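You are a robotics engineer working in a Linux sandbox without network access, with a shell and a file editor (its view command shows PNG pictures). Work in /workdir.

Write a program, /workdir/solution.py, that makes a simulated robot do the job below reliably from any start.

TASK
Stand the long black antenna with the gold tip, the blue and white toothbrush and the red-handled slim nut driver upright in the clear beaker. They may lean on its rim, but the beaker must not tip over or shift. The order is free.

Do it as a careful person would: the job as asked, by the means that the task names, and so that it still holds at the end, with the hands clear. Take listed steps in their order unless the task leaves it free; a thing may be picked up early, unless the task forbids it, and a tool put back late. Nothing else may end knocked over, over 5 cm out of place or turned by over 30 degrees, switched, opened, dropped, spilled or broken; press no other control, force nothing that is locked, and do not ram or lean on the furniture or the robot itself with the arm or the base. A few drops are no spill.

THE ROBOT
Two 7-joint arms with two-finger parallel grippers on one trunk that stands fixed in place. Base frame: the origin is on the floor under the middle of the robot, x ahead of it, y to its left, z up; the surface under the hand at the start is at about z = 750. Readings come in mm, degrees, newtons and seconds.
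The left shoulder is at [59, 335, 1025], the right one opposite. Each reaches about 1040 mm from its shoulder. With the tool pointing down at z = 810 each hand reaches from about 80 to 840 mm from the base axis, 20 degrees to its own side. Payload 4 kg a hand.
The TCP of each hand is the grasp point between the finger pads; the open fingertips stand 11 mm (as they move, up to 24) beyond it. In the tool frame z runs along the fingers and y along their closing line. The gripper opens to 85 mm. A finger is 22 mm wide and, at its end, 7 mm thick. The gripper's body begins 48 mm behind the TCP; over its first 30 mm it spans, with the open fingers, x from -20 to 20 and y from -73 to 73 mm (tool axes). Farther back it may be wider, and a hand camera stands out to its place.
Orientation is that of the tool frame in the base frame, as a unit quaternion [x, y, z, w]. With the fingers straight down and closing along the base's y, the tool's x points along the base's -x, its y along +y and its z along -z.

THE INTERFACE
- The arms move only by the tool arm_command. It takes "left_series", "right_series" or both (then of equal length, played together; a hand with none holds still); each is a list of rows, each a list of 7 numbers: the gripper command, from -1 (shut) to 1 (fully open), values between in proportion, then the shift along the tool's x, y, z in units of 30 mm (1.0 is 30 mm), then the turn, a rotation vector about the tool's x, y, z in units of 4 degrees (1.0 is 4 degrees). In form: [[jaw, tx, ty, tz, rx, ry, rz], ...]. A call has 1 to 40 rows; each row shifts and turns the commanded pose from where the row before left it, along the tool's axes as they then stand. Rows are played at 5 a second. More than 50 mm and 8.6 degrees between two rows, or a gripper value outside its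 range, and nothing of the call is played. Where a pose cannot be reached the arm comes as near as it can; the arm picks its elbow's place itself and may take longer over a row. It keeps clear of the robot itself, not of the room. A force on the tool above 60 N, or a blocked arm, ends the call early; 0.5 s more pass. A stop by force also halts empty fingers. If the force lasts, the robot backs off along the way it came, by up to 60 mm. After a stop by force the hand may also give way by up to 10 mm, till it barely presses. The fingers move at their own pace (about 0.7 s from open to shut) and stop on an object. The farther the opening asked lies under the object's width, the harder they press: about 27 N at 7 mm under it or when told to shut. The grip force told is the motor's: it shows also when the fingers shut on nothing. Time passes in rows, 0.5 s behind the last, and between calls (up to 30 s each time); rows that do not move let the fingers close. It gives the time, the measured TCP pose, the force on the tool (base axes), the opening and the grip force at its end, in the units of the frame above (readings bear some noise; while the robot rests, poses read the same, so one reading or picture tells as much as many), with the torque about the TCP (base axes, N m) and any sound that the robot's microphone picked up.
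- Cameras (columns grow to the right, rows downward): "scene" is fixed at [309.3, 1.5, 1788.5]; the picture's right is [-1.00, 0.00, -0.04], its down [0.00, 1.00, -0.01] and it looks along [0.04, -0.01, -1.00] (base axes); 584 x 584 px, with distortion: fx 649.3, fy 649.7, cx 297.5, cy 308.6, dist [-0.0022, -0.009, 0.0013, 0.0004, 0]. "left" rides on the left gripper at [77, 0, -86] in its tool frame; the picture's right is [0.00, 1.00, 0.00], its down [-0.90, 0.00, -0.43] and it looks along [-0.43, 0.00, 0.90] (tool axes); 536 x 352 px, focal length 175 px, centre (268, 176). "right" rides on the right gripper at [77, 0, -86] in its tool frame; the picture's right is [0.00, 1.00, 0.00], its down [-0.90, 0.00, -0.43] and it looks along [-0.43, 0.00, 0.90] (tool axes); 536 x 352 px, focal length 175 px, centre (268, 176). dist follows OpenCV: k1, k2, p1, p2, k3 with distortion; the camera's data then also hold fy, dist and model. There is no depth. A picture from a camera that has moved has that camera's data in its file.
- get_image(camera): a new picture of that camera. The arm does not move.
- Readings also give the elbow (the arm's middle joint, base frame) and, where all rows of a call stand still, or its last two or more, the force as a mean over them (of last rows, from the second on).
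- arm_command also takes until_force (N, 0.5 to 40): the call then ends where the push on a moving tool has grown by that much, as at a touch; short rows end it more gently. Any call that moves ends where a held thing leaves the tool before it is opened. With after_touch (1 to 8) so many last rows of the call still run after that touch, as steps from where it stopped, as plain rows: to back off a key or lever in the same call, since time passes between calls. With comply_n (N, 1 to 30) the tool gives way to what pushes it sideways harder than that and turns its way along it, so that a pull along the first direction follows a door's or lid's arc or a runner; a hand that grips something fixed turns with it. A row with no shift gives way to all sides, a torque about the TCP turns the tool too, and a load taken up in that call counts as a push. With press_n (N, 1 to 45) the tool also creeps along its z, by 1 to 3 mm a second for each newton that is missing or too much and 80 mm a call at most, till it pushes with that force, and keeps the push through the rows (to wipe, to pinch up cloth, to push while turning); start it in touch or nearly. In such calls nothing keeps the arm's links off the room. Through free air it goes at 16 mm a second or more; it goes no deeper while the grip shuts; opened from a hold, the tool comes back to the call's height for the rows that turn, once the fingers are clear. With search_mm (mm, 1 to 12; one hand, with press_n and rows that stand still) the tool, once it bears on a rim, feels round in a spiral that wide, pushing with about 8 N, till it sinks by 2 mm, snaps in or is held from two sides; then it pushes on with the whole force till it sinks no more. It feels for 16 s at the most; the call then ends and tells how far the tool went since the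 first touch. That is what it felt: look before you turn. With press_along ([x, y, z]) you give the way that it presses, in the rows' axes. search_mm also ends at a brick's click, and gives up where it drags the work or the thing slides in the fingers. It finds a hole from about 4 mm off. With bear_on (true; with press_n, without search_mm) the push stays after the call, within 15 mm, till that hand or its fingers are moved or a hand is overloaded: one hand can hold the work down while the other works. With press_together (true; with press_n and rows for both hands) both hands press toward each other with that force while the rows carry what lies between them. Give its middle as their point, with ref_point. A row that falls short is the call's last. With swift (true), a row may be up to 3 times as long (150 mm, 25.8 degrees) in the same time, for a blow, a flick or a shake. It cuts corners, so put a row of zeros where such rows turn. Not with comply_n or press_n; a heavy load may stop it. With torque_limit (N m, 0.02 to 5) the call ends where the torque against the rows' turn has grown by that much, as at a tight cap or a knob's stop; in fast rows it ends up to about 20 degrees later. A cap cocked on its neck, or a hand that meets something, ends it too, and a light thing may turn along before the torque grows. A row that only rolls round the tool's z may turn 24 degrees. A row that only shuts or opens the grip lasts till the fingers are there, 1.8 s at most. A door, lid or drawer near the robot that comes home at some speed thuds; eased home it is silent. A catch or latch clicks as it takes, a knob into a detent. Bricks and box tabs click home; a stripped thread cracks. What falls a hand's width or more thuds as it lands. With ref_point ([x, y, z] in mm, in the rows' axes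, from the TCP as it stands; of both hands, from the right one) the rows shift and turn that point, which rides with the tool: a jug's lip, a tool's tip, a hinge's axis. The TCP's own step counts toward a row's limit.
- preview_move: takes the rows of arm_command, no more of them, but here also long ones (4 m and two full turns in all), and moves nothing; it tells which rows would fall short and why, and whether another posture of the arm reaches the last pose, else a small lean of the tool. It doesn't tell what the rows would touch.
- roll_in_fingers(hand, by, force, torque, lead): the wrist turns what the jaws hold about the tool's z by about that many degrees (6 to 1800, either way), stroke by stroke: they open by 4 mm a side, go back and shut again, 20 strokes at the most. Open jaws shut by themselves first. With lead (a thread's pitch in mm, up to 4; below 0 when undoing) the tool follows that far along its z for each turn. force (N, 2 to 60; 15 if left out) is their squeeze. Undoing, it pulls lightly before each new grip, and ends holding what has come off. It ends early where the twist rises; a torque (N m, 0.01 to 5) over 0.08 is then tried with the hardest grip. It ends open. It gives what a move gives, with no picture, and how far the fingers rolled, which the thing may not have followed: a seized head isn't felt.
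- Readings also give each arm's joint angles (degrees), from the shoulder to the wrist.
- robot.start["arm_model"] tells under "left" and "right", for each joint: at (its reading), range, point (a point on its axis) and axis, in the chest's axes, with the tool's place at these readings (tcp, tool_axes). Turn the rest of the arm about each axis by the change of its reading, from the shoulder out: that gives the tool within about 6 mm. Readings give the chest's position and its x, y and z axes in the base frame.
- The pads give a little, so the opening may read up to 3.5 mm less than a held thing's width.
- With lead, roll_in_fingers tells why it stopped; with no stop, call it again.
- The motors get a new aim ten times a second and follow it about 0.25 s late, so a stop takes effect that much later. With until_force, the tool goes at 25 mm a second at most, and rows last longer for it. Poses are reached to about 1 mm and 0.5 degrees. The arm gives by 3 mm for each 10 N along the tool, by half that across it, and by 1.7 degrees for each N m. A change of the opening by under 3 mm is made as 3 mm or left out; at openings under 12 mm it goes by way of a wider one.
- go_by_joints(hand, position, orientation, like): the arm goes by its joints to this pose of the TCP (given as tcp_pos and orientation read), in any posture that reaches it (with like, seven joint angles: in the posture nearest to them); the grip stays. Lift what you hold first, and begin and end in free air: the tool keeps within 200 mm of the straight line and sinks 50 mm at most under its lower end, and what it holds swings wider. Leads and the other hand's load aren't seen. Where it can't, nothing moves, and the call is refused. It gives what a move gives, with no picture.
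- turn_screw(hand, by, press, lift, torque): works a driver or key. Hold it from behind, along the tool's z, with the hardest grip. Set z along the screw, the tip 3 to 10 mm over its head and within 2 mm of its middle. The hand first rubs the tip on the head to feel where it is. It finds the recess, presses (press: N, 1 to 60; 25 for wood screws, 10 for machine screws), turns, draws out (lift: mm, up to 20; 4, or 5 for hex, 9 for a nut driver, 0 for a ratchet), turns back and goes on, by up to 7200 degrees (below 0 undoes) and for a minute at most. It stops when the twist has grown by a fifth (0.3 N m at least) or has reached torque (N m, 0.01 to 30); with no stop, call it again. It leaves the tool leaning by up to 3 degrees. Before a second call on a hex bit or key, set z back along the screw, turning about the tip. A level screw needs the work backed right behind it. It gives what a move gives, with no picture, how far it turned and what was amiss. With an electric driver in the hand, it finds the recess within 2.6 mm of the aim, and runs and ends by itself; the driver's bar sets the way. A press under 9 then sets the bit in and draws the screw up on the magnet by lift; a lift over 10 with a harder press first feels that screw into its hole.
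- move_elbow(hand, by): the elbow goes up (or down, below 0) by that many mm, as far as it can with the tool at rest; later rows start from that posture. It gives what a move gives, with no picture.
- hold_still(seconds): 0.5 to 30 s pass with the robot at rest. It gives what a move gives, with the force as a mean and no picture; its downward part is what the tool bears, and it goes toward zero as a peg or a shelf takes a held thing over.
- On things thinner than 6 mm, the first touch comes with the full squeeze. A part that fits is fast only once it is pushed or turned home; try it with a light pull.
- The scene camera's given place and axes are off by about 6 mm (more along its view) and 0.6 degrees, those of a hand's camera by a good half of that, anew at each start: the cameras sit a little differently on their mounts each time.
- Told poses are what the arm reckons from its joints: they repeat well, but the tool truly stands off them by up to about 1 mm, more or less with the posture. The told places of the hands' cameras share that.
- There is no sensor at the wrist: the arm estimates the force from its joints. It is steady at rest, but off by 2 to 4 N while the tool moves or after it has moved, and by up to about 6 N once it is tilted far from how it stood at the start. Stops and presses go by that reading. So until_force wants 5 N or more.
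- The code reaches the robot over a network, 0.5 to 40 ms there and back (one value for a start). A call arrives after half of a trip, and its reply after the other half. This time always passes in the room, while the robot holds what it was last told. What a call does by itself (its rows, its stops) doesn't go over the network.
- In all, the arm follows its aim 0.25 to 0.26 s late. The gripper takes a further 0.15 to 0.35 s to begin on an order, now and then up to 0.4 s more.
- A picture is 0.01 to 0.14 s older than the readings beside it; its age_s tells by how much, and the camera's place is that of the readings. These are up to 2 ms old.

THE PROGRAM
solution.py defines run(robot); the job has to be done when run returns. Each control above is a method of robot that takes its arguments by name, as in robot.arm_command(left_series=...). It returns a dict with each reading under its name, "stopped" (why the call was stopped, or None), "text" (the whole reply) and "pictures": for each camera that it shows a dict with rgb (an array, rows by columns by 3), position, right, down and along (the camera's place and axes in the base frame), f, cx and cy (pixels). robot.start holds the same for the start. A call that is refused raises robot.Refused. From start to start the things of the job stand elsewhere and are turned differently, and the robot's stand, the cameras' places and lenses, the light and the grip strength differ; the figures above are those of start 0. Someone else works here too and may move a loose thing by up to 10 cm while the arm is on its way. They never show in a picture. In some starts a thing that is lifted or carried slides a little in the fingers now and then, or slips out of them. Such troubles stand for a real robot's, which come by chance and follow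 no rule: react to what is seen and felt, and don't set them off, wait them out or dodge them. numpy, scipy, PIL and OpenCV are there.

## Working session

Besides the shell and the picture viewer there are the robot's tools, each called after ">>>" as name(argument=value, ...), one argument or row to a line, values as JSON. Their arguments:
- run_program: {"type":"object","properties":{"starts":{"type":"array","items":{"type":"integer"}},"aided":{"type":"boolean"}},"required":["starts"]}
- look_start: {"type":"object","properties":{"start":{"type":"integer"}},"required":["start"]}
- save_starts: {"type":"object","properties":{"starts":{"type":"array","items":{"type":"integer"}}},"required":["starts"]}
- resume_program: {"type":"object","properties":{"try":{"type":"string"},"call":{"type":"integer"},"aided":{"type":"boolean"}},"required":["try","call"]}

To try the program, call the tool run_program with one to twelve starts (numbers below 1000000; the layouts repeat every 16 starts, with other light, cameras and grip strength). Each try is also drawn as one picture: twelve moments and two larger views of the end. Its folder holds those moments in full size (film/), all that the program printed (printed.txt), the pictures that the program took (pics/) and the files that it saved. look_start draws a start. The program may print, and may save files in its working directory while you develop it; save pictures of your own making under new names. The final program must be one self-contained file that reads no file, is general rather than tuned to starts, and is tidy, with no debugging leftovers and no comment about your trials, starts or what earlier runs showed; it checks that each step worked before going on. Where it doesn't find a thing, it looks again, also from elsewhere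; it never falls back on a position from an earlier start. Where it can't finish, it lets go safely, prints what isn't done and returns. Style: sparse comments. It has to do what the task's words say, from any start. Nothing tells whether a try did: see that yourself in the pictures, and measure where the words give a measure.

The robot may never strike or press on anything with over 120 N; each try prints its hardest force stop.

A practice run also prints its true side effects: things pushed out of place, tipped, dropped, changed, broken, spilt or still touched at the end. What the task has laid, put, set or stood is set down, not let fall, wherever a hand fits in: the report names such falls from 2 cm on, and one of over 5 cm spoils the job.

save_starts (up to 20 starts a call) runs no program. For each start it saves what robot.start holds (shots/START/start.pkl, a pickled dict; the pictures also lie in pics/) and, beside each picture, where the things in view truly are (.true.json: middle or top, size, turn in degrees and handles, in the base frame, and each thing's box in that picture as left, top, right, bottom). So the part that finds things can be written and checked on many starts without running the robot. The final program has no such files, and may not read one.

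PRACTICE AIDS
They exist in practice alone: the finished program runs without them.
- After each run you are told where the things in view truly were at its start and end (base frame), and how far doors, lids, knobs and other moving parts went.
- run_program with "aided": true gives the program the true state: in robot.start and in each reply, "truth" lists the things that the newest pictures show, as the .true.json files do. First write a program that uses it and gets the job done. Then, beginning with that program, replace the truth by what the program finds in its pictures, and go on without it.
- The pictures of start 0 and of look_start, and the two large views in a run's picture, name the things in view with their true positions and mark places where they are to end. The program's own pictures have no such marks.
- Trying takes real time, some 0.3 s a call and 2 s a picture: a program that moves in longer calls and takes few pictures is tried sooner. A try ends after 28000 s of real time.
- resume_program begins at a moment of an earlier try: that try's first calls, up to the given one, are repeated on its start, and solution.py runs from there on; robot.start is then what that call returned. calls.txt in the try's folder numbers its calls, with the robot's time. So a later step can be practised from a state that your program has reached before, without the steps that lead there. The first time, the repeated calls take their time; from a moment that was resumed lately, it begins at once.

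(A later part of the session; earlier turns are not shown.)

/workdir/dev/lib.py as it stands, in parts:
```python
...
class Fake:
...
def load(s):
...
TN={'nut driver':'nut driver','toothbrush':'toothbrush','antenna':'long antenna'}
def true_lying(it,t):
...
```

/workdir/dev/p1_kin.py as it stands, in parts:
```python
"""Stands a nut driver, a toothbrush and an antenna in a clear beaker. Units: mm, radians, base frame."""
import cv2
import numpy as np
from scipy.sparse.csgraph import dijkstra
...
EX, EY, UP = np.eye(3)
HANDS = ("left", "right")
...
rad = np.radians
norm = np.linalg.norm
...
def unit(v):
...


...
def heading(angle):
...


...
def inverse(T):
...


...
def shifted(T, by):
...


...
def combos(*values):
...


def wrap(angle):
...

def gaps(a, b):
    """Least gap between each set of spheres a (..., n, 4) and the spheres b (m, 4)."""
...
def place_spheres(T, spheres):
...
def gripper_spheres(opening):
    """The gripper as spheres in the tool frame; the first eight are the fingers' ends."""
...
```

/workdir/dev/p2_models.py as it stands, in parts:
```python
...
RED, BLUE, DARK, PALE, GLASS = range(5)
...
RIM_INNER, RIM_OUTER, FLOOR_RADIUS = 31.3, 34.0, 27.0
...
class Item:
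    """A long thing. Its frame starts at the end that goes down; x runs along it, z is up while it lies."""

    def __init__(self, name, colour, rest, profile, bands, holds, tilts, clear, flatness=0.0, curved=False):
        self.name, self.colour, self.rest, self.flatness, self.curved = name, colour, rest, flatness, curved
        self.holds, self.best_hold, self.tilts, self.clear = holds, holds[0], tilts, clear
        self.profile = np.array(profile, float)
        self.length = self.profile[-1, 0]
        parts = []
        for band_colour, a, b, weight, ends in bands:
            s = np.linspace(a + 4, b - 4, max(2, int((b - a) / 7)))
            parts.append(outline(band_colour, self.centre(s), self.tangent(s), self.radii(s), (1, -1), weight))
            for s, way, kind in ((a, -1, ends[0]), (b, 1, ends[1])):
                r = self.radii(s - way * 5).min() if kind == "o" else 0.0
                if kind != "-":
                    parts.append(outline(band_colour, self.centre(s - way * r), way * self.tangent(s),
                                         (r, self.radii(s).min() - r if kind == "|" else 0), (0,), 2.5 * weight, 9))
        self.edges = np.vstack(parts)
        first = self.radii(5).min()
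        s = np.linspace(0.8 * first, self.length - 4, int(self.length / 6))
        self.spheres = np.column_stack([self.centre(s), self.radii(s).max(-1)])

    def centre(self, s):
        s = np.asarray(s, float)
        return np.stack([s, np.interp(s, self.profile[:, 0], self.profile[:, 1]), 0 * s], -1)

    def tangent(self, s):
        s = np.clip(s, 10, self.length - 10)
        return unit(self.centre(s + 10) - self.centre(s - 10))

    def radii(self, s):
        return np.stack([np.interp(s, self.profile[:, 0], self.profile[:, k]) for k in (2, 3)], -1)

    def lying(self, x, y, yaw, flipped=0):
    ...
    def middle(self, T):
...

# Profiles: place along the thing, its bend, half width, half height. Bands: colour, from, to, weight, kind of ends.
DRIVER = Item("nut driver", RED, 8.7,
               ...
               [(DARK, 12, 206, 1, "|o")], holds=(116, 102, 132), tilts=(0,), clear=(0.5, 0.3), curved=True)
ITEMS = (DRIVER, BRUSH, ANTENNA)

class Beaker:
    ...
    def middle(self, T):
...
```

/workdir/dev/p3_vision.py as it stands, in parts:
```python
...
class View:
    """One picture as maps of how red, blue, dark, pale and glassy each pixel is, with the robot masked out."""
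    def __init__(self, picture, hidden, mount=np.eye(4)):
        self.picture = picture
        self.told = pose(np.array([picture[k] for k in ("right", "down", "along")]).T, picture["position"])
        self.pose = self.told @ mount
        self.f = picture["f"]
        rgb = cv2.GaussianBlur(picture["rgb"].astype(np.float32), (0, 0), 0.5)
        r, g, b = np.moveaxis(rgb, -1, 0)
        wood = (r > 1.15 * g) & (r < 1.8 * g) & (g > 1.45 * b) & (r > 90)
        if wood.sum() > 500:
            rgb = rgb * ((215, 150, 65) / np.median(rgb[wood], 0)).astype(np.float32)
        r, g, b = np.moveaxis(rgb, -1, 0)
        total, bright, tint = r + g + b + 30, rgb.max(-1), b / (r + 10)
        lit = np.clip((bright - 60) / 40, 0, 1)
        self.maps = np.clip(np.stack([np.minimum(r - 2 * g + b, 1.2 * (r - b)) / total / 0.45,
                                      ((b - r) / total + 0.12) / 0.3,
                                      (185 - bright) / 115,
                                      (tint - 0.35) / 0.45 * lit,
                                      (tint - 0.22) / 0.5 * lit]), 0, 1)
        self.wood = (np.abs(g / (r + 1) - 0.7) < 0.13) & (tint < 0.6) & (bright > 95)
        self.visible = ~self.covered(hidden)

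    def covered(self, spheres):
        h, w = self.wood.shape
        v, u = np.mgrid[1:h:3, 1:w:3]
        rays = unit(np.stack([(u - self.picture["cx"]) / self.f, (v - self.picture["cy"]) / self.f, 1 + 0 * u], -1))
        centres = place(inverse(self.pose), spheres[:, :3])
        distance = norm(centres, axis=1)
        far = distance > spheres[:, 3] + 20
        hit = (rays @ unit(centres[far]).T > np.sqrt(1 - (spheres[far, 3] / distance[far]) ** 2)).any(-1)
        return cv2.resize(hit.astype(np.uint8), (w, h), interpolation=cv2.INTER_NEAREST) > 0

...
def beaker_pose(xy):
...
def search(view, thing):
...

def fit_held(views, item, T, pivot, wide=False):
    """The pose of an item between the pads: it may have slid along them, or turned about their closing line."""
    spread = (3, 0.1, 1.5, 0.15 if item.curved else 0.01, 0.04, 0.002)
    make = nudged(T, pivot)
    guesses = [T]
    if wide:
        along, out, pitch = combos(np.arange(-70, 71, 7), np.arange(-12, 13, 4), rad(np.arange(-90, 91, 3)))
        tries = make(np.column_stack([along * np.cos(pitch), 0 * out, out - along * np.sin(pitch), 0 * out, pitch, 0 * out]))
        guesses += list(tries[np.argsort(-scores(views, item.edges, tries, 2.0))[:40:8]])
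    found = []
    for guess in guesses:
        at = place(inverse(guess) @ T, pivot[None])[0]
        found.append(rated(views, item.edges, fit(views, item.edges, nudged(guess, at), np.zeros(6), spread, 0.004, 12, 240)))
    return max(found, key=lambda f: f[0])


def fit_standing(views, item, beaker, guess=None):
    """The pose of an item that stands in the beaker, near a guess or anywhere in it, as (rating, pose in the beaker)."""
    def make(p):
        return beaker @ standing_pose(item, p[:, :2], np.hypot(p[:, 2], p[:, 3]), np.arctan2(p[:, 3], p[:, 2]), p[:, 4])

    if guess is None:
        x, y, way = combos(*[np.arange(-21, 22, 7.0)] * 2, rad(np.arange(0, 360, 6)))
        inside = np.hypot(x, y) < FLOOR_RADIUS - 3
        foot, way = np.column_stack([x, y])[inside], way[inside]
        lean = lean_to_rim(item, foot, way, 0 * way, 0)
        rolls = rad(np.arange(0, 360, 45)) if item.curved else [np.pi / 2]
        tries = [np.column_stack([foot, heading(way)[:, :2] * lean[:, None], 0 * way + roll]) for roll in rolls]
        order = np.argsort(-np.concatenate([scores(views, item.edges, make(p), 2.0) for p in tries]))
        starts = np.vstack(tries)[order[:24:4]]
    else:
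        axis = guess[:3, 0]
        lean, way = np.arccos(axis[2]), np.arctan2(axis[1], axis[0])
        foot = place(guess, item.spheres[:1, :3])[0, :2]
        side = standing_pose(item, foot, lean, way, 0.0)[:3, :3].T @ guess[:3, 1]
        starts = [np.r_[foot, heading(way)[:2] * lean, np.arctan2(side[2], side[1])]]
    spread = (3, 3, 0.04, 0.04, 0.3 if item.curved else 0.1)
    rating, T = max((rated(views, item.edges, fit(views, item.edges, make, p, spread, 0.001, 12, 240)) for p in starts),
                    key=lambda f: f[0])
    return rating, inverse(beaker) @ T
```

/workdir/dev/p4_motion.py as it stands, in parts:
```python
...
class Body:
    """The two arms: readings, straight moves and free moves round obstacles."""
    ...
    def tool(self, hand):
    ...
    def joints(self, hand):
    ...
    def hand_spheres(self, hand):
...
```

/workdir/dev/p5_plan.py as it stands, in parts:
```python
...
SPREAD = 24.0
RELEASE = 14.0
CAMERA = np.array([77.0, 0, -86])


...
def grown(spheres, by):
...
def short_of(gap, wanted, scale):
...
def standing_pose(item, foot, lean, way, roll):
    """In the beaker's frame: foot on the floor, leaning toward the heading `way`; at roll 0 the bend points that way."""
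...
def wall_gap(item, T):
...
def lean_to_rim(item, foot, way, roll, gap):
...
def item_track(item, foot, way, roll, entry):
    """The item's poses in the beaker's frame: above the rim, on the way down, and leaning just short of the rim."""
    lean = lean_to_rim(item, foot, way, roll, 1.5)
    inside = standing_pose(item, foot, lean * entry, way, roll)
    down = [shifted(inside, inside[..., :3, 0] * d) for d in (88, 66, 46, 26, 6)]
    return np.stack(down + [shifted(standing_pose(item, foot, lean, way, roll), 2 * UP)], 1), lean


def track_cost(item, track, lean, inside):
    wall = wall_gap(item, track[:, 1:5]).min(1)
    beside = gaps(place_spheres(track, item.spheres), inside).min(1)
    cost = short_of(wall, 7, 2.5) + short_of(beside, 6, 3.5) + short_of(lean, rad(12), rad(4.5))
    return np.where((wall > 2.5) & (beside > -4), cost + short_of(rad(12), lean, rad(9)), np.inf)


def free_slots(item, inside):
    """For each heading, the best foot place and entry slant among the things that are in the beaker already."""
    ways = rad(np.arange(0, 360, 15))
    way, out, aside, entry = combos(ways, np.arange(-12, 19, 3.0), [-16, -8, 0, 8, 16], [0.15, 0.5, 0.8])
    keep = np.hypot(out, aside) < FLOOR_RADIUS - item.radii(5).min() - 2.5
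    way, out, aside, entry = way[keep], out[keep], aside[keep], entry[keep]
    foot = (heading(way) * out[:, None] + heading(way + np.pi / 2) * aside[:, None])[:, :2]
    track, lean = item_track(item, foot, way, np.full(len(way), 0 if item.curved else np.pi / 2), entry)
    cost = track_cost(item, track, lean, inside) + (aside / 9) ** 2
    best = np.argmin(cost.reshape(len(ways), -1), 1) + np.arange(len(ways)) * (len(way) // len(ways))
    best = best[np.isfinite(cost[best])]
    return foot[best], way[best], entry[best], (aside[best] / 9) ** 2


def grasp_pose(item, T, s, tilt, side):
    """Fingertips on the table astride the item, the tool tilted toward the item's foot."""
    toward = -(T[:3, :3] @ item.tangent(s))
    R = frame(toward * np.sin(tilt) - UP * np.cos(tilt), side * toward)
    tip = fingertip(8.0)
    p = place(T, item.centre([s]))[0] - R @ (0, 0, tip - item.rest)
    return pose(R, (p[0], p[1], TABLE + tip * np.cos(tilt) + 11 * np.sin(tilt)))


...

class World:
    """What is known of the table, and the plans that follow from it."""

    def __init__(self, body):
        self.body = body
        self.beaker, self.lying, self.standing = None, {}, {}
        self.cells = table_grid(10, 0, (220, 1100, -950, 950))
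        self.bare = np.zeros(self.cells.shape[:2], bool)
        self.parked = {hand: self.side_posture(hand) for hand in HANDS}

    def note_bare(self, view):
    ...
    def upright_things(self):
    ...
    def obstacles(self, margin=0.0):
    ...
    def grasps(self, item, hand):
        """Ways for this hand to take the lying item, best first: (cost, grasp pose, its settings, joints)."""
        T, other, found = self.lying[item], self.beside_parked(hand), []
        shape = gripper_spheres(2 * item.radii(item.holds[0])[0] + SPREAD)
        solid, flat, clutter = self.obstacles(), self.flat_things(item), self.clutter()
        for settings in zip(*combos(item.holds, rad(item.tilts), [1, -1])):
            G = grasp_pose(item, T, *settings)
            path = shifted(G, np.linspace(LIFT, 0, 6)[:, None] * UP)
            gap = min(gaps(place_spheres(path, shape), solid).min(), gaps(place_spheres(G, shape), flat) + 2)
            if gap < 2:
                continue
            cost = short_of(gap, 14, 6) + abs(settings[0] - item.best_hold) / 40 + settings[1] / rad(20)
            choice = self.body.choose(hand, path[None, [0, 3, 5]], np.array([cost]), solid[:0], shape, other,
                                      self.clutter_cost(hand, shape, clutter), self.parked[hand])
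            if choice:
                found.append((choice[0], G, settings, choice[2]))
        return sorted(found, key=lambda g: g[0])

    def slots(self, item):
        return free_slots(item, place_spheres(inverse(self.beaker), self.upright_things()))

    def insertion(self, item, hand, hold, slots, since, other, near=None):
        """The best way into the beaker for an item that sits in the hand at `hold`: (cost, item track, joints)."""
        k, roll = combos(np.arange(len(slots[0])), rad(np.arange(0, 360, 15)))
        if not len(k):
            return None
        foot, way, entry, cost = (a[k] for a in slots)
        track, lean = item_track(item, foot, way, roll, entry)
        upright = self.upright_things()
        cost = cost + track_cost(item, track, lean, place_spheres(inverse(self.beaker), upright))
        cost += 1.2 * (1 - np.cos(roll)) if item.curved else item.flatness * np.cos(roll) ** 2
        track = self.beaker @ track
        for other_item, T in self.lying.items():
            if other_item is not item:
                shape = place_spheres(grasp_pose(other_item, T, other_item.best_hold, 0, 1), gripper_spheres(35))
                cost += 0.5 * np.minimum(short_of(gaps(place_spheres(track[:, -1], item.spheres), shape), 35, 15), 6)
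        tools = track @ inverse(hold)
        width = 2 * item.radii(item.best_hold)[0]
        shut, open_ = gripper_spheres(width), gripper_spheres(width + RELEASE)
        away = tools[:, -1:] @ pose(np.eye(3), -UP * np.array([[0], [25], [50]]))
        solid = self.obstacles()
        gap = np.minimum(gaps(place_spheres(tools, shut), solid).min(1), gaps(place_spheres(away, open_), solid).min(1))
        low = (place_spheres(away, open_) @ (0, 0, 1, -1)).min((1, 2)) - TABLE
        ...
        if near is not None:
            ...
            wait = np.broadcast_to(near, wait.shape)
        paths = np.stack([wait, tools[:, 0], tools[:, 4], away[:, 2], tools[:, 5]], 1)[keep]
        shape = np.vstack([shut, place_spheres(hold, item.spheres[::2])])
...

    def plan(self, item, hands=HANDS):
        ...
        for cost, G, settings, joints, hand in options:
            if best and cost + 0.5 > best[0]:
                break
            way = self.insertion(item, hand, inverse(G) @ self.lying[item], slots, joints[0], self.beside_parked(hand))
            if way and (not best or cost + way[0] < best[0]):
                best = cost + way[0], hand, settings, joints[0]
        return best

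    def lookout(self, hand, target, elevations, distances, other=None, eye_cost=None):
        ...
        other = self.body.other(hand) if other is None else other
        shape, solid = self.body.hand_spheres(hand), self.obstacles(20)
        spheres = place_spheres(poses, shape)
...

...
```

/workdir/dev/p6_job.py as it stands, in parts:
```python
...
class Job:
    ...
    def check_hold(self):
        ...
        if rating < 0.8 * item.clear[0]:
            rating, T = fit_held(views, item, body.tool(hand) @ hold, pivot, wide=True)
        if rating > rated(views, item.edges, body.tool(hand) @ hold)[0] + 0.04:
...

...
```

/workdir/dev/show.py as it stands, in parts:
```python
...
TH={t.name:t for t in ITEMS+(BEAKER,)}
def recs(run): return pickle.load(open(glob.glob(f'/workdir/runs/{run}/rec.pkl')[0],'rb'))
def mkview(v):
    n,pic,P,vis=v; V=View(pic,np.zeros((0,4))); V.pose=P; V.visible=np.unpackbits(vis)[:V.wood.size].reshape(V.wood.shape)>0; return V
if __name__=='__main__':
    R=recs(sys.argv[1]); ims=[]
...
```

```bash
cd /workdir; python - <<'E'
p='dev/p2_models.py'; s=open(p).read()
s=s.replace('''        return np.stack([s, np.interp(s, self.profile[:, 0], self.profile[:, 1]), 0 * s], -1)
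''','''        return np.stack([s] + [np.interp(s, self.profile[:, 0], self.profile[:, k]) for k in (1, 2)], -1)
''').replace("self.profile[:, k]) for k in (2, 3)], -1)","self.profile[:, k]) for k in (3, 4)], -1)")
a=s.index("# Profiles:"); b=s.index("ITEMS =")
s=s[:a]+'''# Profiles: place along the thing, offsets of its middle, half width, half height.
# Bands: colour, from, to, weight, and whether each end is round, a flat border or not drawn.
DRIVER = Item("nut driver", RED, 8.7,
              [(0, 0, 0, 7.5, 7), (4, 0, 0, 9.5, 9), (64, 0, 0, 9.5, 9), (75, 0, 0, 5.5, 5.5), (76, 0, 0, 3, 3),
               (135, 0, 0, 3, 3), (139, 0, 0, 5.7, 5.7), (156, 0, 0, 5.7, 5.7)],
              [(RED, 0, 75, 1, "o|"), (PALE, 76, 135, 0.4, "--"), (PALE, 137, 156, 0.4, "-o")],
              holds=(118, 104), tilts=(0, 12, 24), clear=(0.36, 0.12), lean=14)
ANTENNA = Item("antenna", DARK, 4.5,
               [(s, y, 0, 4.5, 4.5) for s, y in ((0, 0), (44, -0.4), (77, -0.2), (110, 2.2), (132, 5.1), (154, 9.2),
                                                 (176, 15.8), (191, 22), (206, 30.5))],
               [(DARK, 12, 206, 1, "|o")], holds=(115, 103), tilts=(0,), clear=(0.5, 0.3), lean=12, curved=True)
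BRUSH = Item("toothbrush", BLUE, 4.5,
             [(0, 0, 0, 5, 3.5), (8, 0, 0, 6.5, 4.3), (40, 0, 0, 7.4, 4.5), (75, 0, 0, 7, 4.3), (95, 0, 0, 5.3, 3.6),
              (125, 0, 0, 4, 3), (152, 0, 0, 3.6, 2.6), (160, 0, 0, 5, 2.6), (163, 0, 5, 6, 7), (190, 0, 5, 5.5, 7)],
             [(PALE, 0, 23, 0.5, "o-"), (BLUE, 23, 95, 1, "||"), (PALE, 95, 158, 0.5, "--"),
              (PALE, 163, 190, 0.3, "-o")],
             holds=(125, 108, 138), tilts=(0,), clear=(0.36, 0.12), lean=18, flatness=2.0)
'''+s[b:]
s=s.replace("ITEMS = (DRIVER, BRUSH, ANTENNA)","ITEMS = (DRIVER, ANTENNA, BRUSH)")
s=s.replace("holds, tilts, clear, flatness=0.0","holds, tilts, clear, lean, flatness=0.0")
s=s.replace("        self.profile = np.array(profile, float)\n","        self.lean, self.profile = rad(lean), np.array(profile, float)\n")
s=s.replace("        return unit(self.centre(s + 10) - self.centre(s - 10))","        return unit((self.centre(s + 10) - self.centre(s - 10)) * (1, 1, 0))")
open(p,'w').write(s)
p='dev/p3_vision.py'; s=open(p).read()
s=s.replace('''        self.visible = ~self.covered(hidden)
''','''        self.foreign = np.clip(np.maximum(205 - r, b - 85) / 90, 0, 1)
        self.visible = ~self.covered(hidden)

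    def for_upright(self):
        """Upright faces lie in shade and mirror the table, so there anything unlike the table counts too."""
        view = copy.copy(self)
        view.maps = self.maps.copy()
        view.maps[:GLASS] = 0.4 * self.maps[:GLASS] + 0.6 * self.foreign
        return view
''')
open(p,'w').write(s)
p='dev/p1_kin.py'; s=open(p).read()
s=s.replace("import cv2\n","import copy\n\nimport cv2\n")
open(p,'w').write(s)
E
cat > /tmp/t4.py <<'E'
exec(open('/workdir/dev/show.py').read().split("if __name__")[0])
import re
ims=[]
for run in sys.argv[1:]:
    R=[r for r in recs(run) if r[0] in('held','stand')]
    L=[l for l in open(f'/workdir/runs/{run}/log.txt') if 'fit_held' in l or 'fit_standing' in l]
    for (tag,n,views,things),l in zip(R,L):
        if 'wide=True' in l or 'global=True' in l: continue
        it=TH[things[0][0]]; V=[mkview(v).for_upright() for v in views]; T=things[0][1]; tru=l[l.index('TRUE'):l.index('(',l.index('TRUE'))]
        if tag=='held':
            if it is DRIVER: continue
            r,T2=fit_held(V,it,T,it.centre(115.))
            print(n,tag,it.name[:5],l.split()[6 if l[1]==' ' else 5],f'-> {r:.2f}',it.middle(T),it.middle(T2),tru)
        else:
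            bk=things[1][1]; r,T2=fit_standing(V,it,bk,inverse(bk)@T); r3,T3=fit_standing(V,it,bk)
            print(n,tag,it.name[:5],re.search(r'q[-0-9.]+',l)[0],f'-> {r:.2f} {r3:.2f}',it.middle(bk@T2).round(),it.middle(bk@T3).round(),tru)
E
OMP_NUM_THREADS=1 python /tmp/t4.py 008_start1 008_start2 010_start1 | grep -v "held anten"
```

```text
83 stand nut d q0.24 -> 0.25 0.15 [407. -22. 831.] [428. -31. 831.] TRUE[407, -23, 832] y136 t90 z754 
168 held tooth 0.30 -> 0.38 [459.27  61.97 953.52] [458.77  61.09 953.74] TRUE[460, 65, 953] y74 t91 z858 
171 held tooth 0.26 -> 0.39 [422.88  -2.18 893.17] [422.93  -2.11 894.91] TRUE[425, 2, 894] y73 t91 z799 
173 held tooth 0.22 -> 0.32 [422.75  -2.68 855.22] [422.38  -3.32 857.78] TRUE[424, 1, 854] y72 t91 z759 
175 held tooth 0.16 -> 0.29 [427.57   7.9  848.91] [427.58   7.89 852.14] TRUE[429, 12, 849] y61 t99 z754 
180 stand nut d q0.19 -> 0.26 0.26 [406. -23. 831.] [406. -23. 831.] TRUE[407, -23, 831] y151 t90 z754 
180 stand tooth q0.21 -> 0.27 0.26 [425.  10. 847.] [425.  11. 847.] TRUE[427, 15, 847] y72 t101 z752 
263 stand nut d q0.21 -> 0.13 0.16 [408. -18. 830.] [427. -40. 825.] TRUE[404, -23, 832] y168 t87 z753 
263 stand tooth q0.28 -> 0.18 0.32 [433.  -3. 847.] [425. -43. 834.] TRUE[429, -43, 835] y-81 t78 z750 
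263 stand anten q0.36 -> 0.34 0.34 [376. -30. 855.] [379. -28. 855.] TRUE[372, -38, 854] y18 t85 z749 
87 stand nut d q0.32 -> 0.31 0.31 [422. -69. 830.] [422. -69. 830.] TRUE[422, -70, 831] y107 t76 z754 
121 held tooth 0.13 -> 0.32 [ 445.06 -174.49  947.18] [ 444.94 -174.39  947.81] TRUE[447, -178, 952] y-117 t94 z856 
124 held tooth 0.06 -> 0.31 [ 413.05 -110.01  892.1 ] [ 412.97 -110.03  893.  ] TRUE[415, -114, 895] y-118 t93 z799 
126 held tooth 0.06 -> 0.21 [ 413.85 -108.02  851.64] [ 413.93 -108.12  851.37] TRUE[416, -112, 855] y-118 t93 z759 
128 held tooth 0.03 -> 0.16 [ 410.35 -114.51  850.68] [ 409.48 -112.43  849.05] TRUE[412, -116, 851] y-123 t95 z756 
133 stand nut d q0.34 -> 0.34 0.34 [424. -68. 831.] [424. -68. 831.] TRUE[424, -71, 831] y112 t77 z754 
133 stand tooth q0.14 -> 0.24 0.23 [ 415. -119.  846.] [ 415. -119.  846.] TRUE[417, -122, 845] y-101 t101 z751 
170 stand nut d q0.17 -> 0.21 0.21 [423. -70. 831.] [423. -70. 831.] TRUE[424, -71, 832] y115 t78 z754 
170 stand tooth q0.09 -> 0.16 0.15 [ 443. -117.  839.] [ 446. -119.  831.] TRUE[448, -122, 831] y-41 t112 z747 
170 stand anten q0.48 -> 0.40 0.40 [ 457. -109.  855.] [ 457. -108.  855.] TRUE[468, -116, 855] y154 t91 z750 
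111 stand nut d q0.24 -> 0.25 0.18 [409. -23. 831.] [426. -30. 831.] TRUE[409, -24, 832] y151 t90 z754 
164 held tooth 0.30 -> 0.47 [472.69 -69.86 948.22] [473.07 -70.52 948.2 ] TRUE[475, -74, 948] y-28 t95 z853 
169 held tooth 0.41 -> 0.34 [437.41 -15.62 891.88] [438.14 -16.26 892.91] TRUE[441, -19, 894] y-18 t95 z798 
172 held tooth 0.29 -> 0.22 [435.81 -16.38 854.73] [435.56 -16.31 852.24] TRUE[438, -19, 854] y-14 t95 z759 
175 held tooth 0.27 -> 0.22 [440.92 -16.04 850.34] [440.53 -16.01 847.71] TRUE[444, -19, 849] y-11 t98 z754 
183 stand nut d q0.24 -> 0.24 0.24 [407. -24. 831.] [407. -24. 831.] TRUE[409, -24, 831] y-134 t90 z754 
183 stand tooth q0.08 -> 0.09 0.22 [444. -27. 845.] [444. -28. 835.] TRUE[446, -30, 830] y-37 t125 z748 
257 stand nut d q0.29 -> 0.27 0.27 [404. -38. 831.] [404. -38. 831.] TRUE[404, -38, 832] y-129 t81 z754 
257 stand tooth q0.29 -> 0.22 0.36 [438. -26. 843.] [439. -45. 832.] TRUE[440, -47, 829] y-51 t126 z747 
257 stand anten q0.65 -> 0.59 0.59 [449.  -3. 854.] [449.  -3. 854.] TRUE[461, 3, 852] y-159 t90 z747 
```

```bash
cd /workdir; python - <<'E'
p='dev/p2_models.py'; s=open(p).read()
s=s.replace("clear=(0.36, 0.12), lean=14)","clear=(0.36, 0.12), lean=3, flat_foot=True)")
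s=s.replace("clear=(0.5, 0.3), lean=12,","clear=(0.5, 0.3), lean=10,")
s=s.replace("lean, flatness=0.0, curved=False):","lean, flatness=0.0, curved=False,\n                 flat_foot=False):")
s=s.replace("        self.lean, self.profile = rad(lean), np.array(profile, float)\n","        self.lean, self.flat_foot, self.profile = rad(lean), flat_foot, np.array(profile, float)\n")
open(p,'w').write(s)

p='dev/p5_plan.py'; s=open(p).read()
s=s.replace("RELEASE = 14.0\n","RELEASE = 14.0\nRETREAT = 75.0\n")
s=s.replace('''    lean = lean_to_rim(item, foot, way, roll, 1.5)
''','''    lean = np.full(len(way), item.lean) if item.flat_foot else lean_to_rim(item, foot, way, roll, 1.0)
''').replace("standing_pose(item, foot, lean, way, roll), 2 * UP)]","standing_pose(item, foot, lean, way, roll), HOVER * UP)]")
s=s.replace("RETREAT = 75.0\n","RETREAT = 75.0\nHOVER = 3.0\n")
a=s.index("def track_cost("); b=s.index("def grasp_pose(")
s=s[:a]+'''def track_cost(item, track, lean, inside, reserved):
    wall = wall_gap(item, track[:, 1:5]).min(1)
    spheres = place_spheres(track, item.spheres)
    beside = gaps(spheres, inside).min(1)
    cost = short_of(wall, 7, 2.5) + short_of(beside, 6, 3.5) + ((lean - item.lean) / rad(4.5)) ** 2
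    cost += np.minimum(short_of(gaps(spheres[:, -1], reserved), 6, 3.5), 5)
    return np.where((wall > 2.5) & (beside > -3), cost, np.inf)


def free_slots(item, inside, reserved):
    """For each heading, the best foot place and entry slant among the things that are in the beaker already."""
    ways = rad(np.arange(0, 360, 15))
    way, out, aside, entry = combos(ways, np.arange(-12, 19, 2.0), [-16, -8, 0, 8, 16], [0.15, 0.5, 0.85])
    keep = np.hypot(out, aside) < FLOOR_RADIUS - item.radii(5).min() - 2.5
    way, out, aside, entry = way[keep], out[keep], aside[keep], entry[keep]
    foot = (heading(way) * out[:, None] + heading(way + np.pi / 2) * aside[:, None])[:, :2]
    track, lean = item_track(item, foot, way, np.full(len(way), 0 if item.curved else np.pi / 2), entry)
    cost = track_cost(item, track, lean, inside, reserved) + (aside / 9) ** 2
    best = np.argmin(cost.reshape(len(ways), -1), 1) + np.arange(len(ways)) * (len(way) // len(ways))
    best = best[np.isfinite(cost[best])]
    return foot[best], way[best], entry[best], (aside[best] / 9) ** 2


'''+s[b:]
s=s.replace("        self.beaker, self.lying, self.standing = None, {}, {}\n","        self.beaker, self.lying, self.standing, self.tried = None, {}, {}, []\n        self.reserved = {item: np.zeros((0, 4)) for item in ITEMS}\n")
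s=s.replace('''        return free_slots(item, place_spheres(inverse(self.beaker), self.upright_things()))
''','''        return free_slots(item, place_spheres(inverse(self.beaker), self.upright_things()), self.reserved[item])

    def reserve(self, last):
        """Keeps the others out of the place, in the beaker's frame, that the last item and its gripper will need."""
        plan = self.plan(last)
        if plan:
            hold = inverse(grasp_pose(last, self.lying[last], *plan.settings)) @ self.lying[last]
            T = inverse(self.beaker) @ plan.track[-1]
            room = np.vstack([place_spheres(T, last.spheres), place_spheres(T @ inverse(hold), grown(gripper_spheres(25), 15))])
            self.reserved.update({item: room for item in ITEMS if item is not last})
''')
s=s.replace("place_spheres(inverse(self.beaker), upright))\n","place_spheres(inverse(self.beaker), upright), self.reserved[item])\n")
s=s.replace("item.flatness * np.cos(roll) ** 2","item.flatness * (np.cos(roll) ** 2 + 0.2 * (1 + np.sin(roll)))")
s=s.replace("-UP * np.array([[0], [25], [50]]))","-UP * np.linspace(0, RETREAT, 4)[:, None])").replace("away[:, 2], tools[:, 5]","away[:, -1], tools[:, 5]")
s=s.replace("best = cost + way[0], hand, settings, joints[0]","best = Plan(cost + way[0], hand, settings, joints[0], way[1])")
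s=s.replace("if best and cost + 0.5 > best[0]:","if best and cost + 0.5 > best.cost:").replace("cost + way[0] < best[0]","cost + way[0] < best.cost")
s=s.replace("class World:",'Plan = namedtuple("Plan", "cost hand settings joints track")\n\n\nclass World:')
s=s.replace("settings[1] / rad(20)\n","settings[1] / rad(20)\n            cost += 0.7 * self.tried.count((item, hand, settings))\n")
s=s.replace("        shape, solid = self.body.hand_spheres(hand), self.obstacles(20)","        shape, solid = gripper_spheres(85), self.obstacles(25)")
open(p,'w').write(s)
p='dev/p1_kin.py'; s=open(p).read()
s=s.replace("import copy\n","import copy\nfrom collections import namedtuple\n")
open(p,'w').write(s)

p='dev/p3_vision.py'; s=open(p).read()
s=s.replace('''        lean = lean_to_rim(item, foot, way, 0 * way, 0)
        rolls = rad(np.arange(0, 360, 45)) if item.curved else [np.pi / 2]
        tries = [np.column_stack([foot, heading(way)[:, :2] * lean[:, None], 0 * way + roll]) for roll in rolls]
''','''        lean = lean_to_rim(item, foot, way, 0 * way, 0)
        rolls = rad(np.arange(0, 360, 45)) if item.curved else [-np.pi / 2]
        tries = [np.column_stack([foot, heading(way)[:, :2] * (share * lean)[:, None], 0 * way + roll])
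                 for roll in rolls for share in ([1] if item.curved else [1, 0.6, 0.1])]
''')
s=s.replace('''    def covered(self, spheres):''','''    def without(self, spheres):
        view = copy.copy(self)
        view.visible = self.visible & ~self.covered(spheres)
        return view

    def covered(self, spheres):''')
open(p,'w').write(s)
E
cat > /tmp/t.py <<'E'
exec(open('/workdir/dev/lib.py').read())
for s in map(int,sys.argv[1:]):
    d,TR=load(s); B=Body(Fake(d)); W=World(B); hid=np.vstack([B.spheres(k) for k in HANDS])
    for c in ('scene','left','right'): W.note_bare(View(d['pictures'][c],hid))
    W.beaker=beaker_pose(TR['beaker']['centre']); W.lying={it:true_lying(it,TR[TN[it.name]]) for it in ITEMS}
    line=f'{s:2d}'; t=time.time(); W.reserve(BRUSH)
    for it in ITEMS:
        p=W.plan(it)
        if not p: line+=f' | {it.name} NONE {[len(W.grasps(it,h)) for h in HANDS]}'; continue
        c,h,st,q,track=p; G=grasp_pose(it,W.lying[it],*st); hold=inverse(G)@W.lying[it]
        F=track[-1]; tool=F@inverse(hold); ax=F[:3,0]; S=inverse(W.beaker)@shifted(F,-HOVER*UP)
        g=gaps(place_spheres(track,it.spheres),W.upright_things()).min()
        W.standing[it]=S; del W.lying[it]
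        line+=f' | {h[0]} {c:.1f} s{st[0]}{"dn" if st[2]>0 else "up"} r{norm(S[:2,3]):.0f} l{np.degrees(np.arccos(ax[2])):.0f}@{np.degrees(np.arctan2(ax[1],ax[0])):.0f} fr{np.degrees(np.arctan2(-tool[1,2],-tool[0,2])):.0f} b{np.degrees(np.arccos(-tool[2,2])):.0f} g{min(g,99):.0f}'
    print(line,f'{time.time()-t:.0f}s',flush=True)
E
export OMP_NUM_THREADS=1; (python /tmp/t.py 0 1 2 3 4 5 6 7 > /tmp/o1 2>&1 & python /tmp/t.py 8 9 10 11 12 13 14 15 > /tmp/o2 2>&1; wait); cat /tmp/o1 /tmp/o2
```

```text
 0 | l 5.7 s118up r10 l3@15 fr45 b93 g99 | l 10.3 s115up r15 l9@-15 fr60 b92 g10 | l 6.3 s138up r11 l14@15 fr76 b97 g5 17s
 1 | l 5.9 s118up r10 l3@135 fr75 b91 g99 | l 11.4 s115up r16 l10@15 fr90 b92 g4 | r 9.4 s125up r10 l14@-150 fr-75 b94 g4 13s
 2 | r 5.8 s118up r10 l3@-45 fr-60 b93 g99 | l 14.5 s115up r17 l13@120 fr45 b93 g4 | r 6.1 s125up r10 l15@0 fr-75 b94 g5 14s
 3 | l 5.6 s118up r10 l3@-105 fr105 b87 g99 | r 14.0 s115up r17 l13@90 fr-136 b81 g4 | r 9.1 s138up r10 l14@-45 fr-150 b86 g4 18s
 4 | l 5.7 s118up r10 l3@60 fr75 b93 g99 | r 13.1 s115up r15 l9@45 fr120 b92 g10 | l 13.0 s108dn r10 l14@60 fr179 b83 g3 13s
 5 | l 5.7 s118up r10 l3@75 fr75 b93 g99 | l 10.7 s115up r16 l10@-30 fr45 b92 g6 | l 6.1 s125up r10 l15@120 fr45 b94 g5 19s
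 6 | l 5.7 s118up r10 l3@-75 fr75 b87 g99 | l 13.7 s115up r17 l13@120 fr-150 b90 g4 | r 6.4 s125up r10 l15@-30 fr-105 b94 g5 18s
 7 | l 6.3 s118up r10 l3@105 fr75 b81 g99 | l 10.7 s115up r16 l10@0 fr75 b92 g6 | l 9.4 s108up r10 l14@150 fr60 b90 g5 17s
 8 | l 5.6 s118up r10 l3@90 fr-165 b89 g99 | l 10.4 s115up r15 l9@75 fr150 b92 g10 | l 6.3 s138up r11 l14@180 fr119 b97 g4 17s
 9 | r 6.1 s118up r10 l3@180 fr-75 b89 g99 | l 11.5 s115up r17 l13@15 fr90 b93 g4 | l 7.2 s138up r9 l12@150 fr89 b96 g4 15s
10 | l 5.8 s118up r10 l3@-75 fr60 b88 g99 | r 15.3 s115up r17 l13@120 fr-91 b79 g4 | r 6.3 s125up r10 l15@-135 fr-60 b94 g4 20s
11 | l 5.7 s118up r10 l3@-90 fr75 b87 g99 | r 13.9 s115up r16 l10@165 fr-120 b92 g6 | r 12.3 s125up r10 l14@-30 fr-120 b90 g4 16s
12 | r 6.1 s118up r10 l3@180 fr-75 b89 g99 | l 11.8 s115up r17 l13@15 fr90 b93 g4 | l 8.0 s138up r9 l12@150 fr89 b96 g4 17s
13 | r 6.3 s118up r10 l3@-30 fr-45 b93 g99 | l 10.5 s115up r15 l9@-30 fr45 b92 g10 | l 7.3 s138up r12 l12@0 fr61 b96 g4 13s
14 | l 5.6 s118up r10 l3@-120 fr45 b87 g99 | r 15.9 s115up r15 l9@-120 fr-45 b92 g10 | r 10.5 s138up r16 l15@15 fr-61 b94 g4 21s
15 | l 5.7 s118up r10 l3@-30 fr45 b91 g99 | l 10.5 s115up r15 l9@-30 fr45 b92 g10 | l 7.4 s138up r12 l12@0 fr61 b96 g4 20s
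```

```bash
cd /workdir; python - <<'E'
p='dev/p5_plan.py'; s=open(p).read()
s=s.replace("lean, inside, reserved):","lean, inside):").replace("def free_slots(item, inside, reserved):","def free_slots(item, inside):").replace("lean, inside, reserved)","lean, inside)")
s=s.replace('''    spheres = place_spheres(track, item.spheres)
    beside = gaps(spheres, inside).min(1)
''','''    beside = gaps(place_spheres(track, item.spheres), inside).min(1)
''').replace("short_of(beside, 6, 3.5)","short_of(beside, 4, 3)")
s=s.replace('''    cost += np.minimum(short_of(gaps(spheres[:, -1], reserved), 6, 3.5), 5)
''','')
s=s.replace("short_of(wall, 7, 2.5)","short_of(wall, 6.5, 2.5)")
s=s.replace("        self.reserved = {item: np.zeros((0, 4)) for item in ITEMS}\n","        self.aim = None\n")
a=s.index("    def slots("); b=s.index("    def insertion(")
s=s[:a]+'''    def slots(self, item):
        foot, way, entry, cost = free_slots(item, place_spheres(inverse(self.beaker), self.upright_things()))
        if self.aim is not None and item is not BRUSH:
            cost = cost + np.minimum(((np.abs(wrap(way - self.aim)) - item.bearing) / rad(35)) ** 2, 3)
        if item.flat_foot:
            cost = cost + ((norm(foot, axis=1) - 12) / 4) ** 2
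        return foot, way, entry, cost

    def arrange(self):
        """Settles which way the toothbrush is to lean, so that the others can stand behind and beside its foot."""
        plan = self.plan(BRUSH)
        if plan:
            self.aim = np.arctan2(plan.track[-1, 1, 0], plan.track[-1, 0, 0])

'''+s[b:]
s=s.replace(", self.reserved[item])",")")
s=s.replace('''        if item.flat_foot:
            cost = cost + ((norm(foot, axis=1) - 12) / 4) ** 2
''','')
s=s.replace("    cost = track_cost(item, track, lean, inside) + (aside / 9) ** 2\n","    own = (aside / 9) ** 2 + item.flat_foot * ((out - 12) / 3) ** 2\n    cost = track_cost(item, track, lean, inside) + own\n").replace("entry[best], (aside[best] / 9) ** 2","entry[best], own[best]")
open(p,'w').write(s)
p='dev/p2_models.py'; s=open(p).read()
s=s.replace("lean=3,","lean=3, bearing=180,").replace("lean=10,","lean=10, bearing=105,").replace("lean=18,","lean=18, bearing=0,")
s=s.replace("clear, lean, flatness=0.0, curved=False,\n                 flat_foot","clear, lean, bearing, flatness=0.0,\n                 curved=False, flat_foot")
s=s.replace("self.lean, self.flat_foot, self.profile = rad(lean), flat_foot,","self.lean, self.bearing, self.flat_foot, self.profile = rad(lean), rad(bearing), flat_foot,")
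open(p,'w').write(s)
E
sed -i 's/W.reserve(BRUSH)/W.arrange()/' /tmp/t.py
export OMP_NUM_THREADS=1; (python /tmp/t.py 0 1 2 3 4 5 6 7 > /tmp/o1 2>&1 & python /tmp/t.py 8 9 10 11 12 13 14 15 > /tmp/o2 2>&1; wait); cat /tmp/o1 /tmp/o2
```

```text
 0 | l 0.8 s118up r12 l3@-60 fr45 b89 g99 | l 2.2 s115up r16 l10@0 fr75 b92 g6 | l 4.7 s138dn r7 l14@165 fr60 b86 g3 13s
 1 | l 0.9 s118up r12 l3@-75 fr75 b87 g99 | l 1.9 s115up r15 l9@15 fr90 b92 g6 | r 10.8 s138dn r16 l17@15 fr164 b76 g7 8s
 2 | r 0.8 s118up r12 l3@75 fr-60 b88 g99 | l 4.3 s115up r15 l9@-30 fr45 b92 g8 | r 4.3 s125up r7 l14@-150 fr-75 b94 g3 12s
 3 | l 0.6 s118up r12 l3@150 fr105 b92 g99 | l 3.3 s115up r15 l9@30 fr105 b92 g10 | r 7.9 s138up r5 l15@-45 fr-149 b86 g3 12s
 4 | l 1.1 s118up r12 l3@150 fr75 b91 g99 | r 3.3 s115up r16 l10@-165 fr-90 b92 g3 | l 5.4 s125up r7 l14@15 fr90 b94 g3 11s
 5 | l 0.7 s118up r12 l3@45 fr75 b93 g99 | r 3.6 s115up r15 l9@150 fr-75 b84 g8 | r 5.7 s125up r9 l16@180 fr-76 b86 g5 15s
 6 | l 0.7 s118up r12 l3@-165 fr75 b89 g99 | l 3.0 s115up r15 l9@-45 fr75 b85 g10 | r 4.1 s125up r7 l14@60 fr135 b94 g3 12s
 7 | r 1.4 s118up r12 l3@-15 fr-74 b80 g99 | l 6.8 s115up r15 l9@150 fr75 b92 g14 | r 4.9 s138up r7 l14@-135 fr-60 b94 g2 10s
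 8 | l 0.6 s118up r12 l3@-105 fr-165 b91 g99 | l 2.1 s115up r15 l9@0 fr90 b90 g8 | l 4.0 s125up r9 l16@30 fr106 b94 g5 10s
 9 | r 1.1 s118up r12 l3@60 fr-75 b88 g99 | l 7.4 s103up r15 l9@-60 fr165 b84 g10 | r 5.4 s125up r7 l14@180 fr105 b94 g2 12s
10 | l 0.8 s118up r12 l3@75 fr60 b93 g99 | r 2.5 s115up r15 l9@180 fr-75 b88 g8 | r 4.1 s125up r9 l16@0 fr-76 b94 g4 12s
11 | l 0.7 s118up r12 l3@165 fr75 b90 g99 | r 3.2 s115up r15 l9@45 fr120 b92 g10 | r 9.4 s125up r9 l16@15 fr-104 b82 g5 10s
12 | r 1.0 s118up r12 l3@60 fr-90 b87 g99 | l 5.9 s115up r15 l9@-30 fr45 b92 g6 | r 5.0 s138up r7 l13@180 fr-90 b90 g2 15s
13 | r 1.3 s118up r12 l3@60 fr-60 b89 g99 | l 5.5 s115up r15 l9@-30 fr45 b92 g6 | r 5.5 s138dn r7 l13@-165 fr-75 b90 g3 12s
14 | l 0.6 s118up r12 l3@45 fr45 b93 g99 | r 3.3 s115up r15 l9@165 fr-75 b85 g10 | r 5.6 s125up r9 l16@-165 fr-61 b86 g5 15s
15 | l 0.7 s118up r12 l3@-45 fr45 b90 g99 | l 4.3 s115up r16 l10@15 fr90 b92 g6 | l 5.3 s125up r5 l15@150 fr74 b94 g3 15s
```

```bash
cd /workdir; python - <<'E'
p='dev/p5_plan.py'; s=open(p).read()
s=s.replace('''        if self.aim is not None and item is not BRUSH:
            cost = cost + np.minimum(((np.abs(wrap(way - self.aim)) - item.bearing) / rad(35)) ** 2, 3)
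''','''        if item in self.bearings:
            cost = cost + np.minimum((wrap(way - self.bearings[item]) / rad(35)) ** 2, 3)
''').replace("        self.aim = None\n","        self.bearings = {}\n")
s=s.replace('''            self.aim = np.arctan2(plan.track[-1, 1, 0], plan.track[-1, 0, 0])
''','''            along, _, toward_hand = plan.track[-1, :3, :3].T
            way, side = np.arctan2(along[1], along[0]), np.sign(np.cross(toward_hand, along)[2])
            self.bearings = {DRIVER: way + side * rad(130), ANTENNA: way - side * rad(145)}
''').replace("so that the others can stand behind and beside its foot","so that the other two can stand behind its foot")
s=s.replace("item.flatness * (np.cos(roll) ** 2 + 0.2 * (1 + np.sin(roll)))","item.flatness * np.cos(roll) ** 2")
open(p,'w').write(s)
p='dev/p2_models.py'; s=open(p).read()
s=s.replace(" bearing=180,","").replace(" bearing=105,","").replace(" bearing=0,","").replace("flatness=2.0","flatness=0.5")
s=s.replace("clear, lean, bearing, flatness=0.0,","clear, lean, flatness=0.0,")
s=s.replace("self.lean, self.bearing, self.flat_foot, self.profile = rad(lean), rad(bearing), flat_foot,","self.lean, self.flat_foot, self.profile = rad(lean), flat_foot,")
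open(p,'w').write(s)
E
export OMP_NUM_THREADS=1; (python /tmp/t.py 0 1 2 3 4 5 6 7 > /tmp/o1 2>&1 & python /tmp/t.py 8 9 10 11 12 13 14 15 > /tmp/o2 2>&1; wait); cat /tmp/o1 /tmp/o2
```

```text
 0 | l 0.9 s118up r12 l3@90 fr45 b92 g99 | l 2.7 s115up r15 l9@-30 fr45 b92 g10 | r 5.1 s138dn r7 l14@-150 fr-75 b94 g2 9s
 1 | l 0.9 s118up r12 l3@-30 fr75 b89 g99 | l 6.0 s115up r16 l10@15 fr90 b92 g3 | r 2.9 s125up r7 l14@-150 fr-75 b94 g2 7s
 2 | r 0.8 s118up r12 l3@120 fr-60 b87 g99 | l 2.7 s115up r15 l9@0 fr75 b92 g10 | r 2.3 s125up r9 l16@-135 fr-59 b94 g5 9s
 3 | l 0.7 s118up r12 l3@-165 fr105 b90 g99 | l 3.6 s115up r15 l9@60 fr135 b92 g12 | l 8.2 s138up r12 l11@75 fr150 b93 g1 10s
 4 | l 0.6 s118up r12 l3@-105 fr75 b87 g99 | r 4.7 s115up r16 l9@-165 fr120 b92 g6 | l 3.7 s125up r7 l14@30 fr105 b94 g3 9s
 5 | l 0.7 s118up r12 l3@90 fr75 b93 g99 | l 2.9 s115up r15 l9@-30 fr45 b92 g10 | r 3.5 s125up r9 l16@165 fr-91 b86 g4 12s
 6 | l 0.7 s118up r12 l3@-120 fr75 b87 g99 | l 3.7 s115up r15 l9@15 fr90 b92 g12 | l 2.1 s125up r9 l16@150 fr74 b94 g5 8s
 7 | r 1.4 s118up r12 l3@30 fr-74 b77 g99 | l 8.7 s103up r15 l9@165 fr75 b90 g12 | r 4.7 s125up r7 l14@-120 fr-45 b94 g4 8s
 8 | l 0.6 s118up r12 l3@-60 fr-165 b89 g99 | l 3.8 s115up r15 l9@105 fr-165 b90 g14 | r 2.7 s125up r7 l14@180 fr-105 b94 g2 8s
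 9 | r 1.1 s118up r12 l3@105 fr-75 b87 g99 | l 2.8 s115up r15 l9@-15 fr60 b92 g10 | r 3.2 s138up r9 l16@180 fr-90 b90 g4 9s
10 | l 0.8 s118up r12 l3@120 fr60 b91 g99 | l 4.2 s115up r15 l9@0 fr75 b92 g10 | r 2.3 s125up r9 l16@-135 fr-59 b94 g5 11s
11 | l 0.7 s118up r12 l3@-45 fr75 b89 g99 | r 4.2 s115up r15 l9@135 fr-120 b88 g14 | l 7.6 s125up r9 l16@15 fr91 b94 g3 11s
12 | r 1.0 s118up r12 l3@105 fr-90 b87 g99 | l 3.2 s115up r15 l9@-15 fr60 b92 g10 | r 3.0 s138up r9 l16@-165 fr-75 b90 g5 10s
13 | r 1.3 s118up r12 l3@105 fr-45 b87 g99 | l 2.9 s115up r15 l9@-15 fr60 b92 g10 | r 2.8 s125up r9 l16@-165 fr-75 b90 g5 9s
14 | l 0.7 s118up r12 l3@-15 fr45 b91 g99 | r 4.6 s115up r15 l9@165 fr-90 b88 g14 | l 2.6 s125up r5 l15@120 fr44 b94 g2 10s
15 | l 0.7 s118up r12 l3@0 fr45 b92 g99 | l 7.4 s115up r15 l9@165 fr75 b90 g14 | r 3.8 s138up r7 l14@-120 fr-45 b94 g2 9s
```

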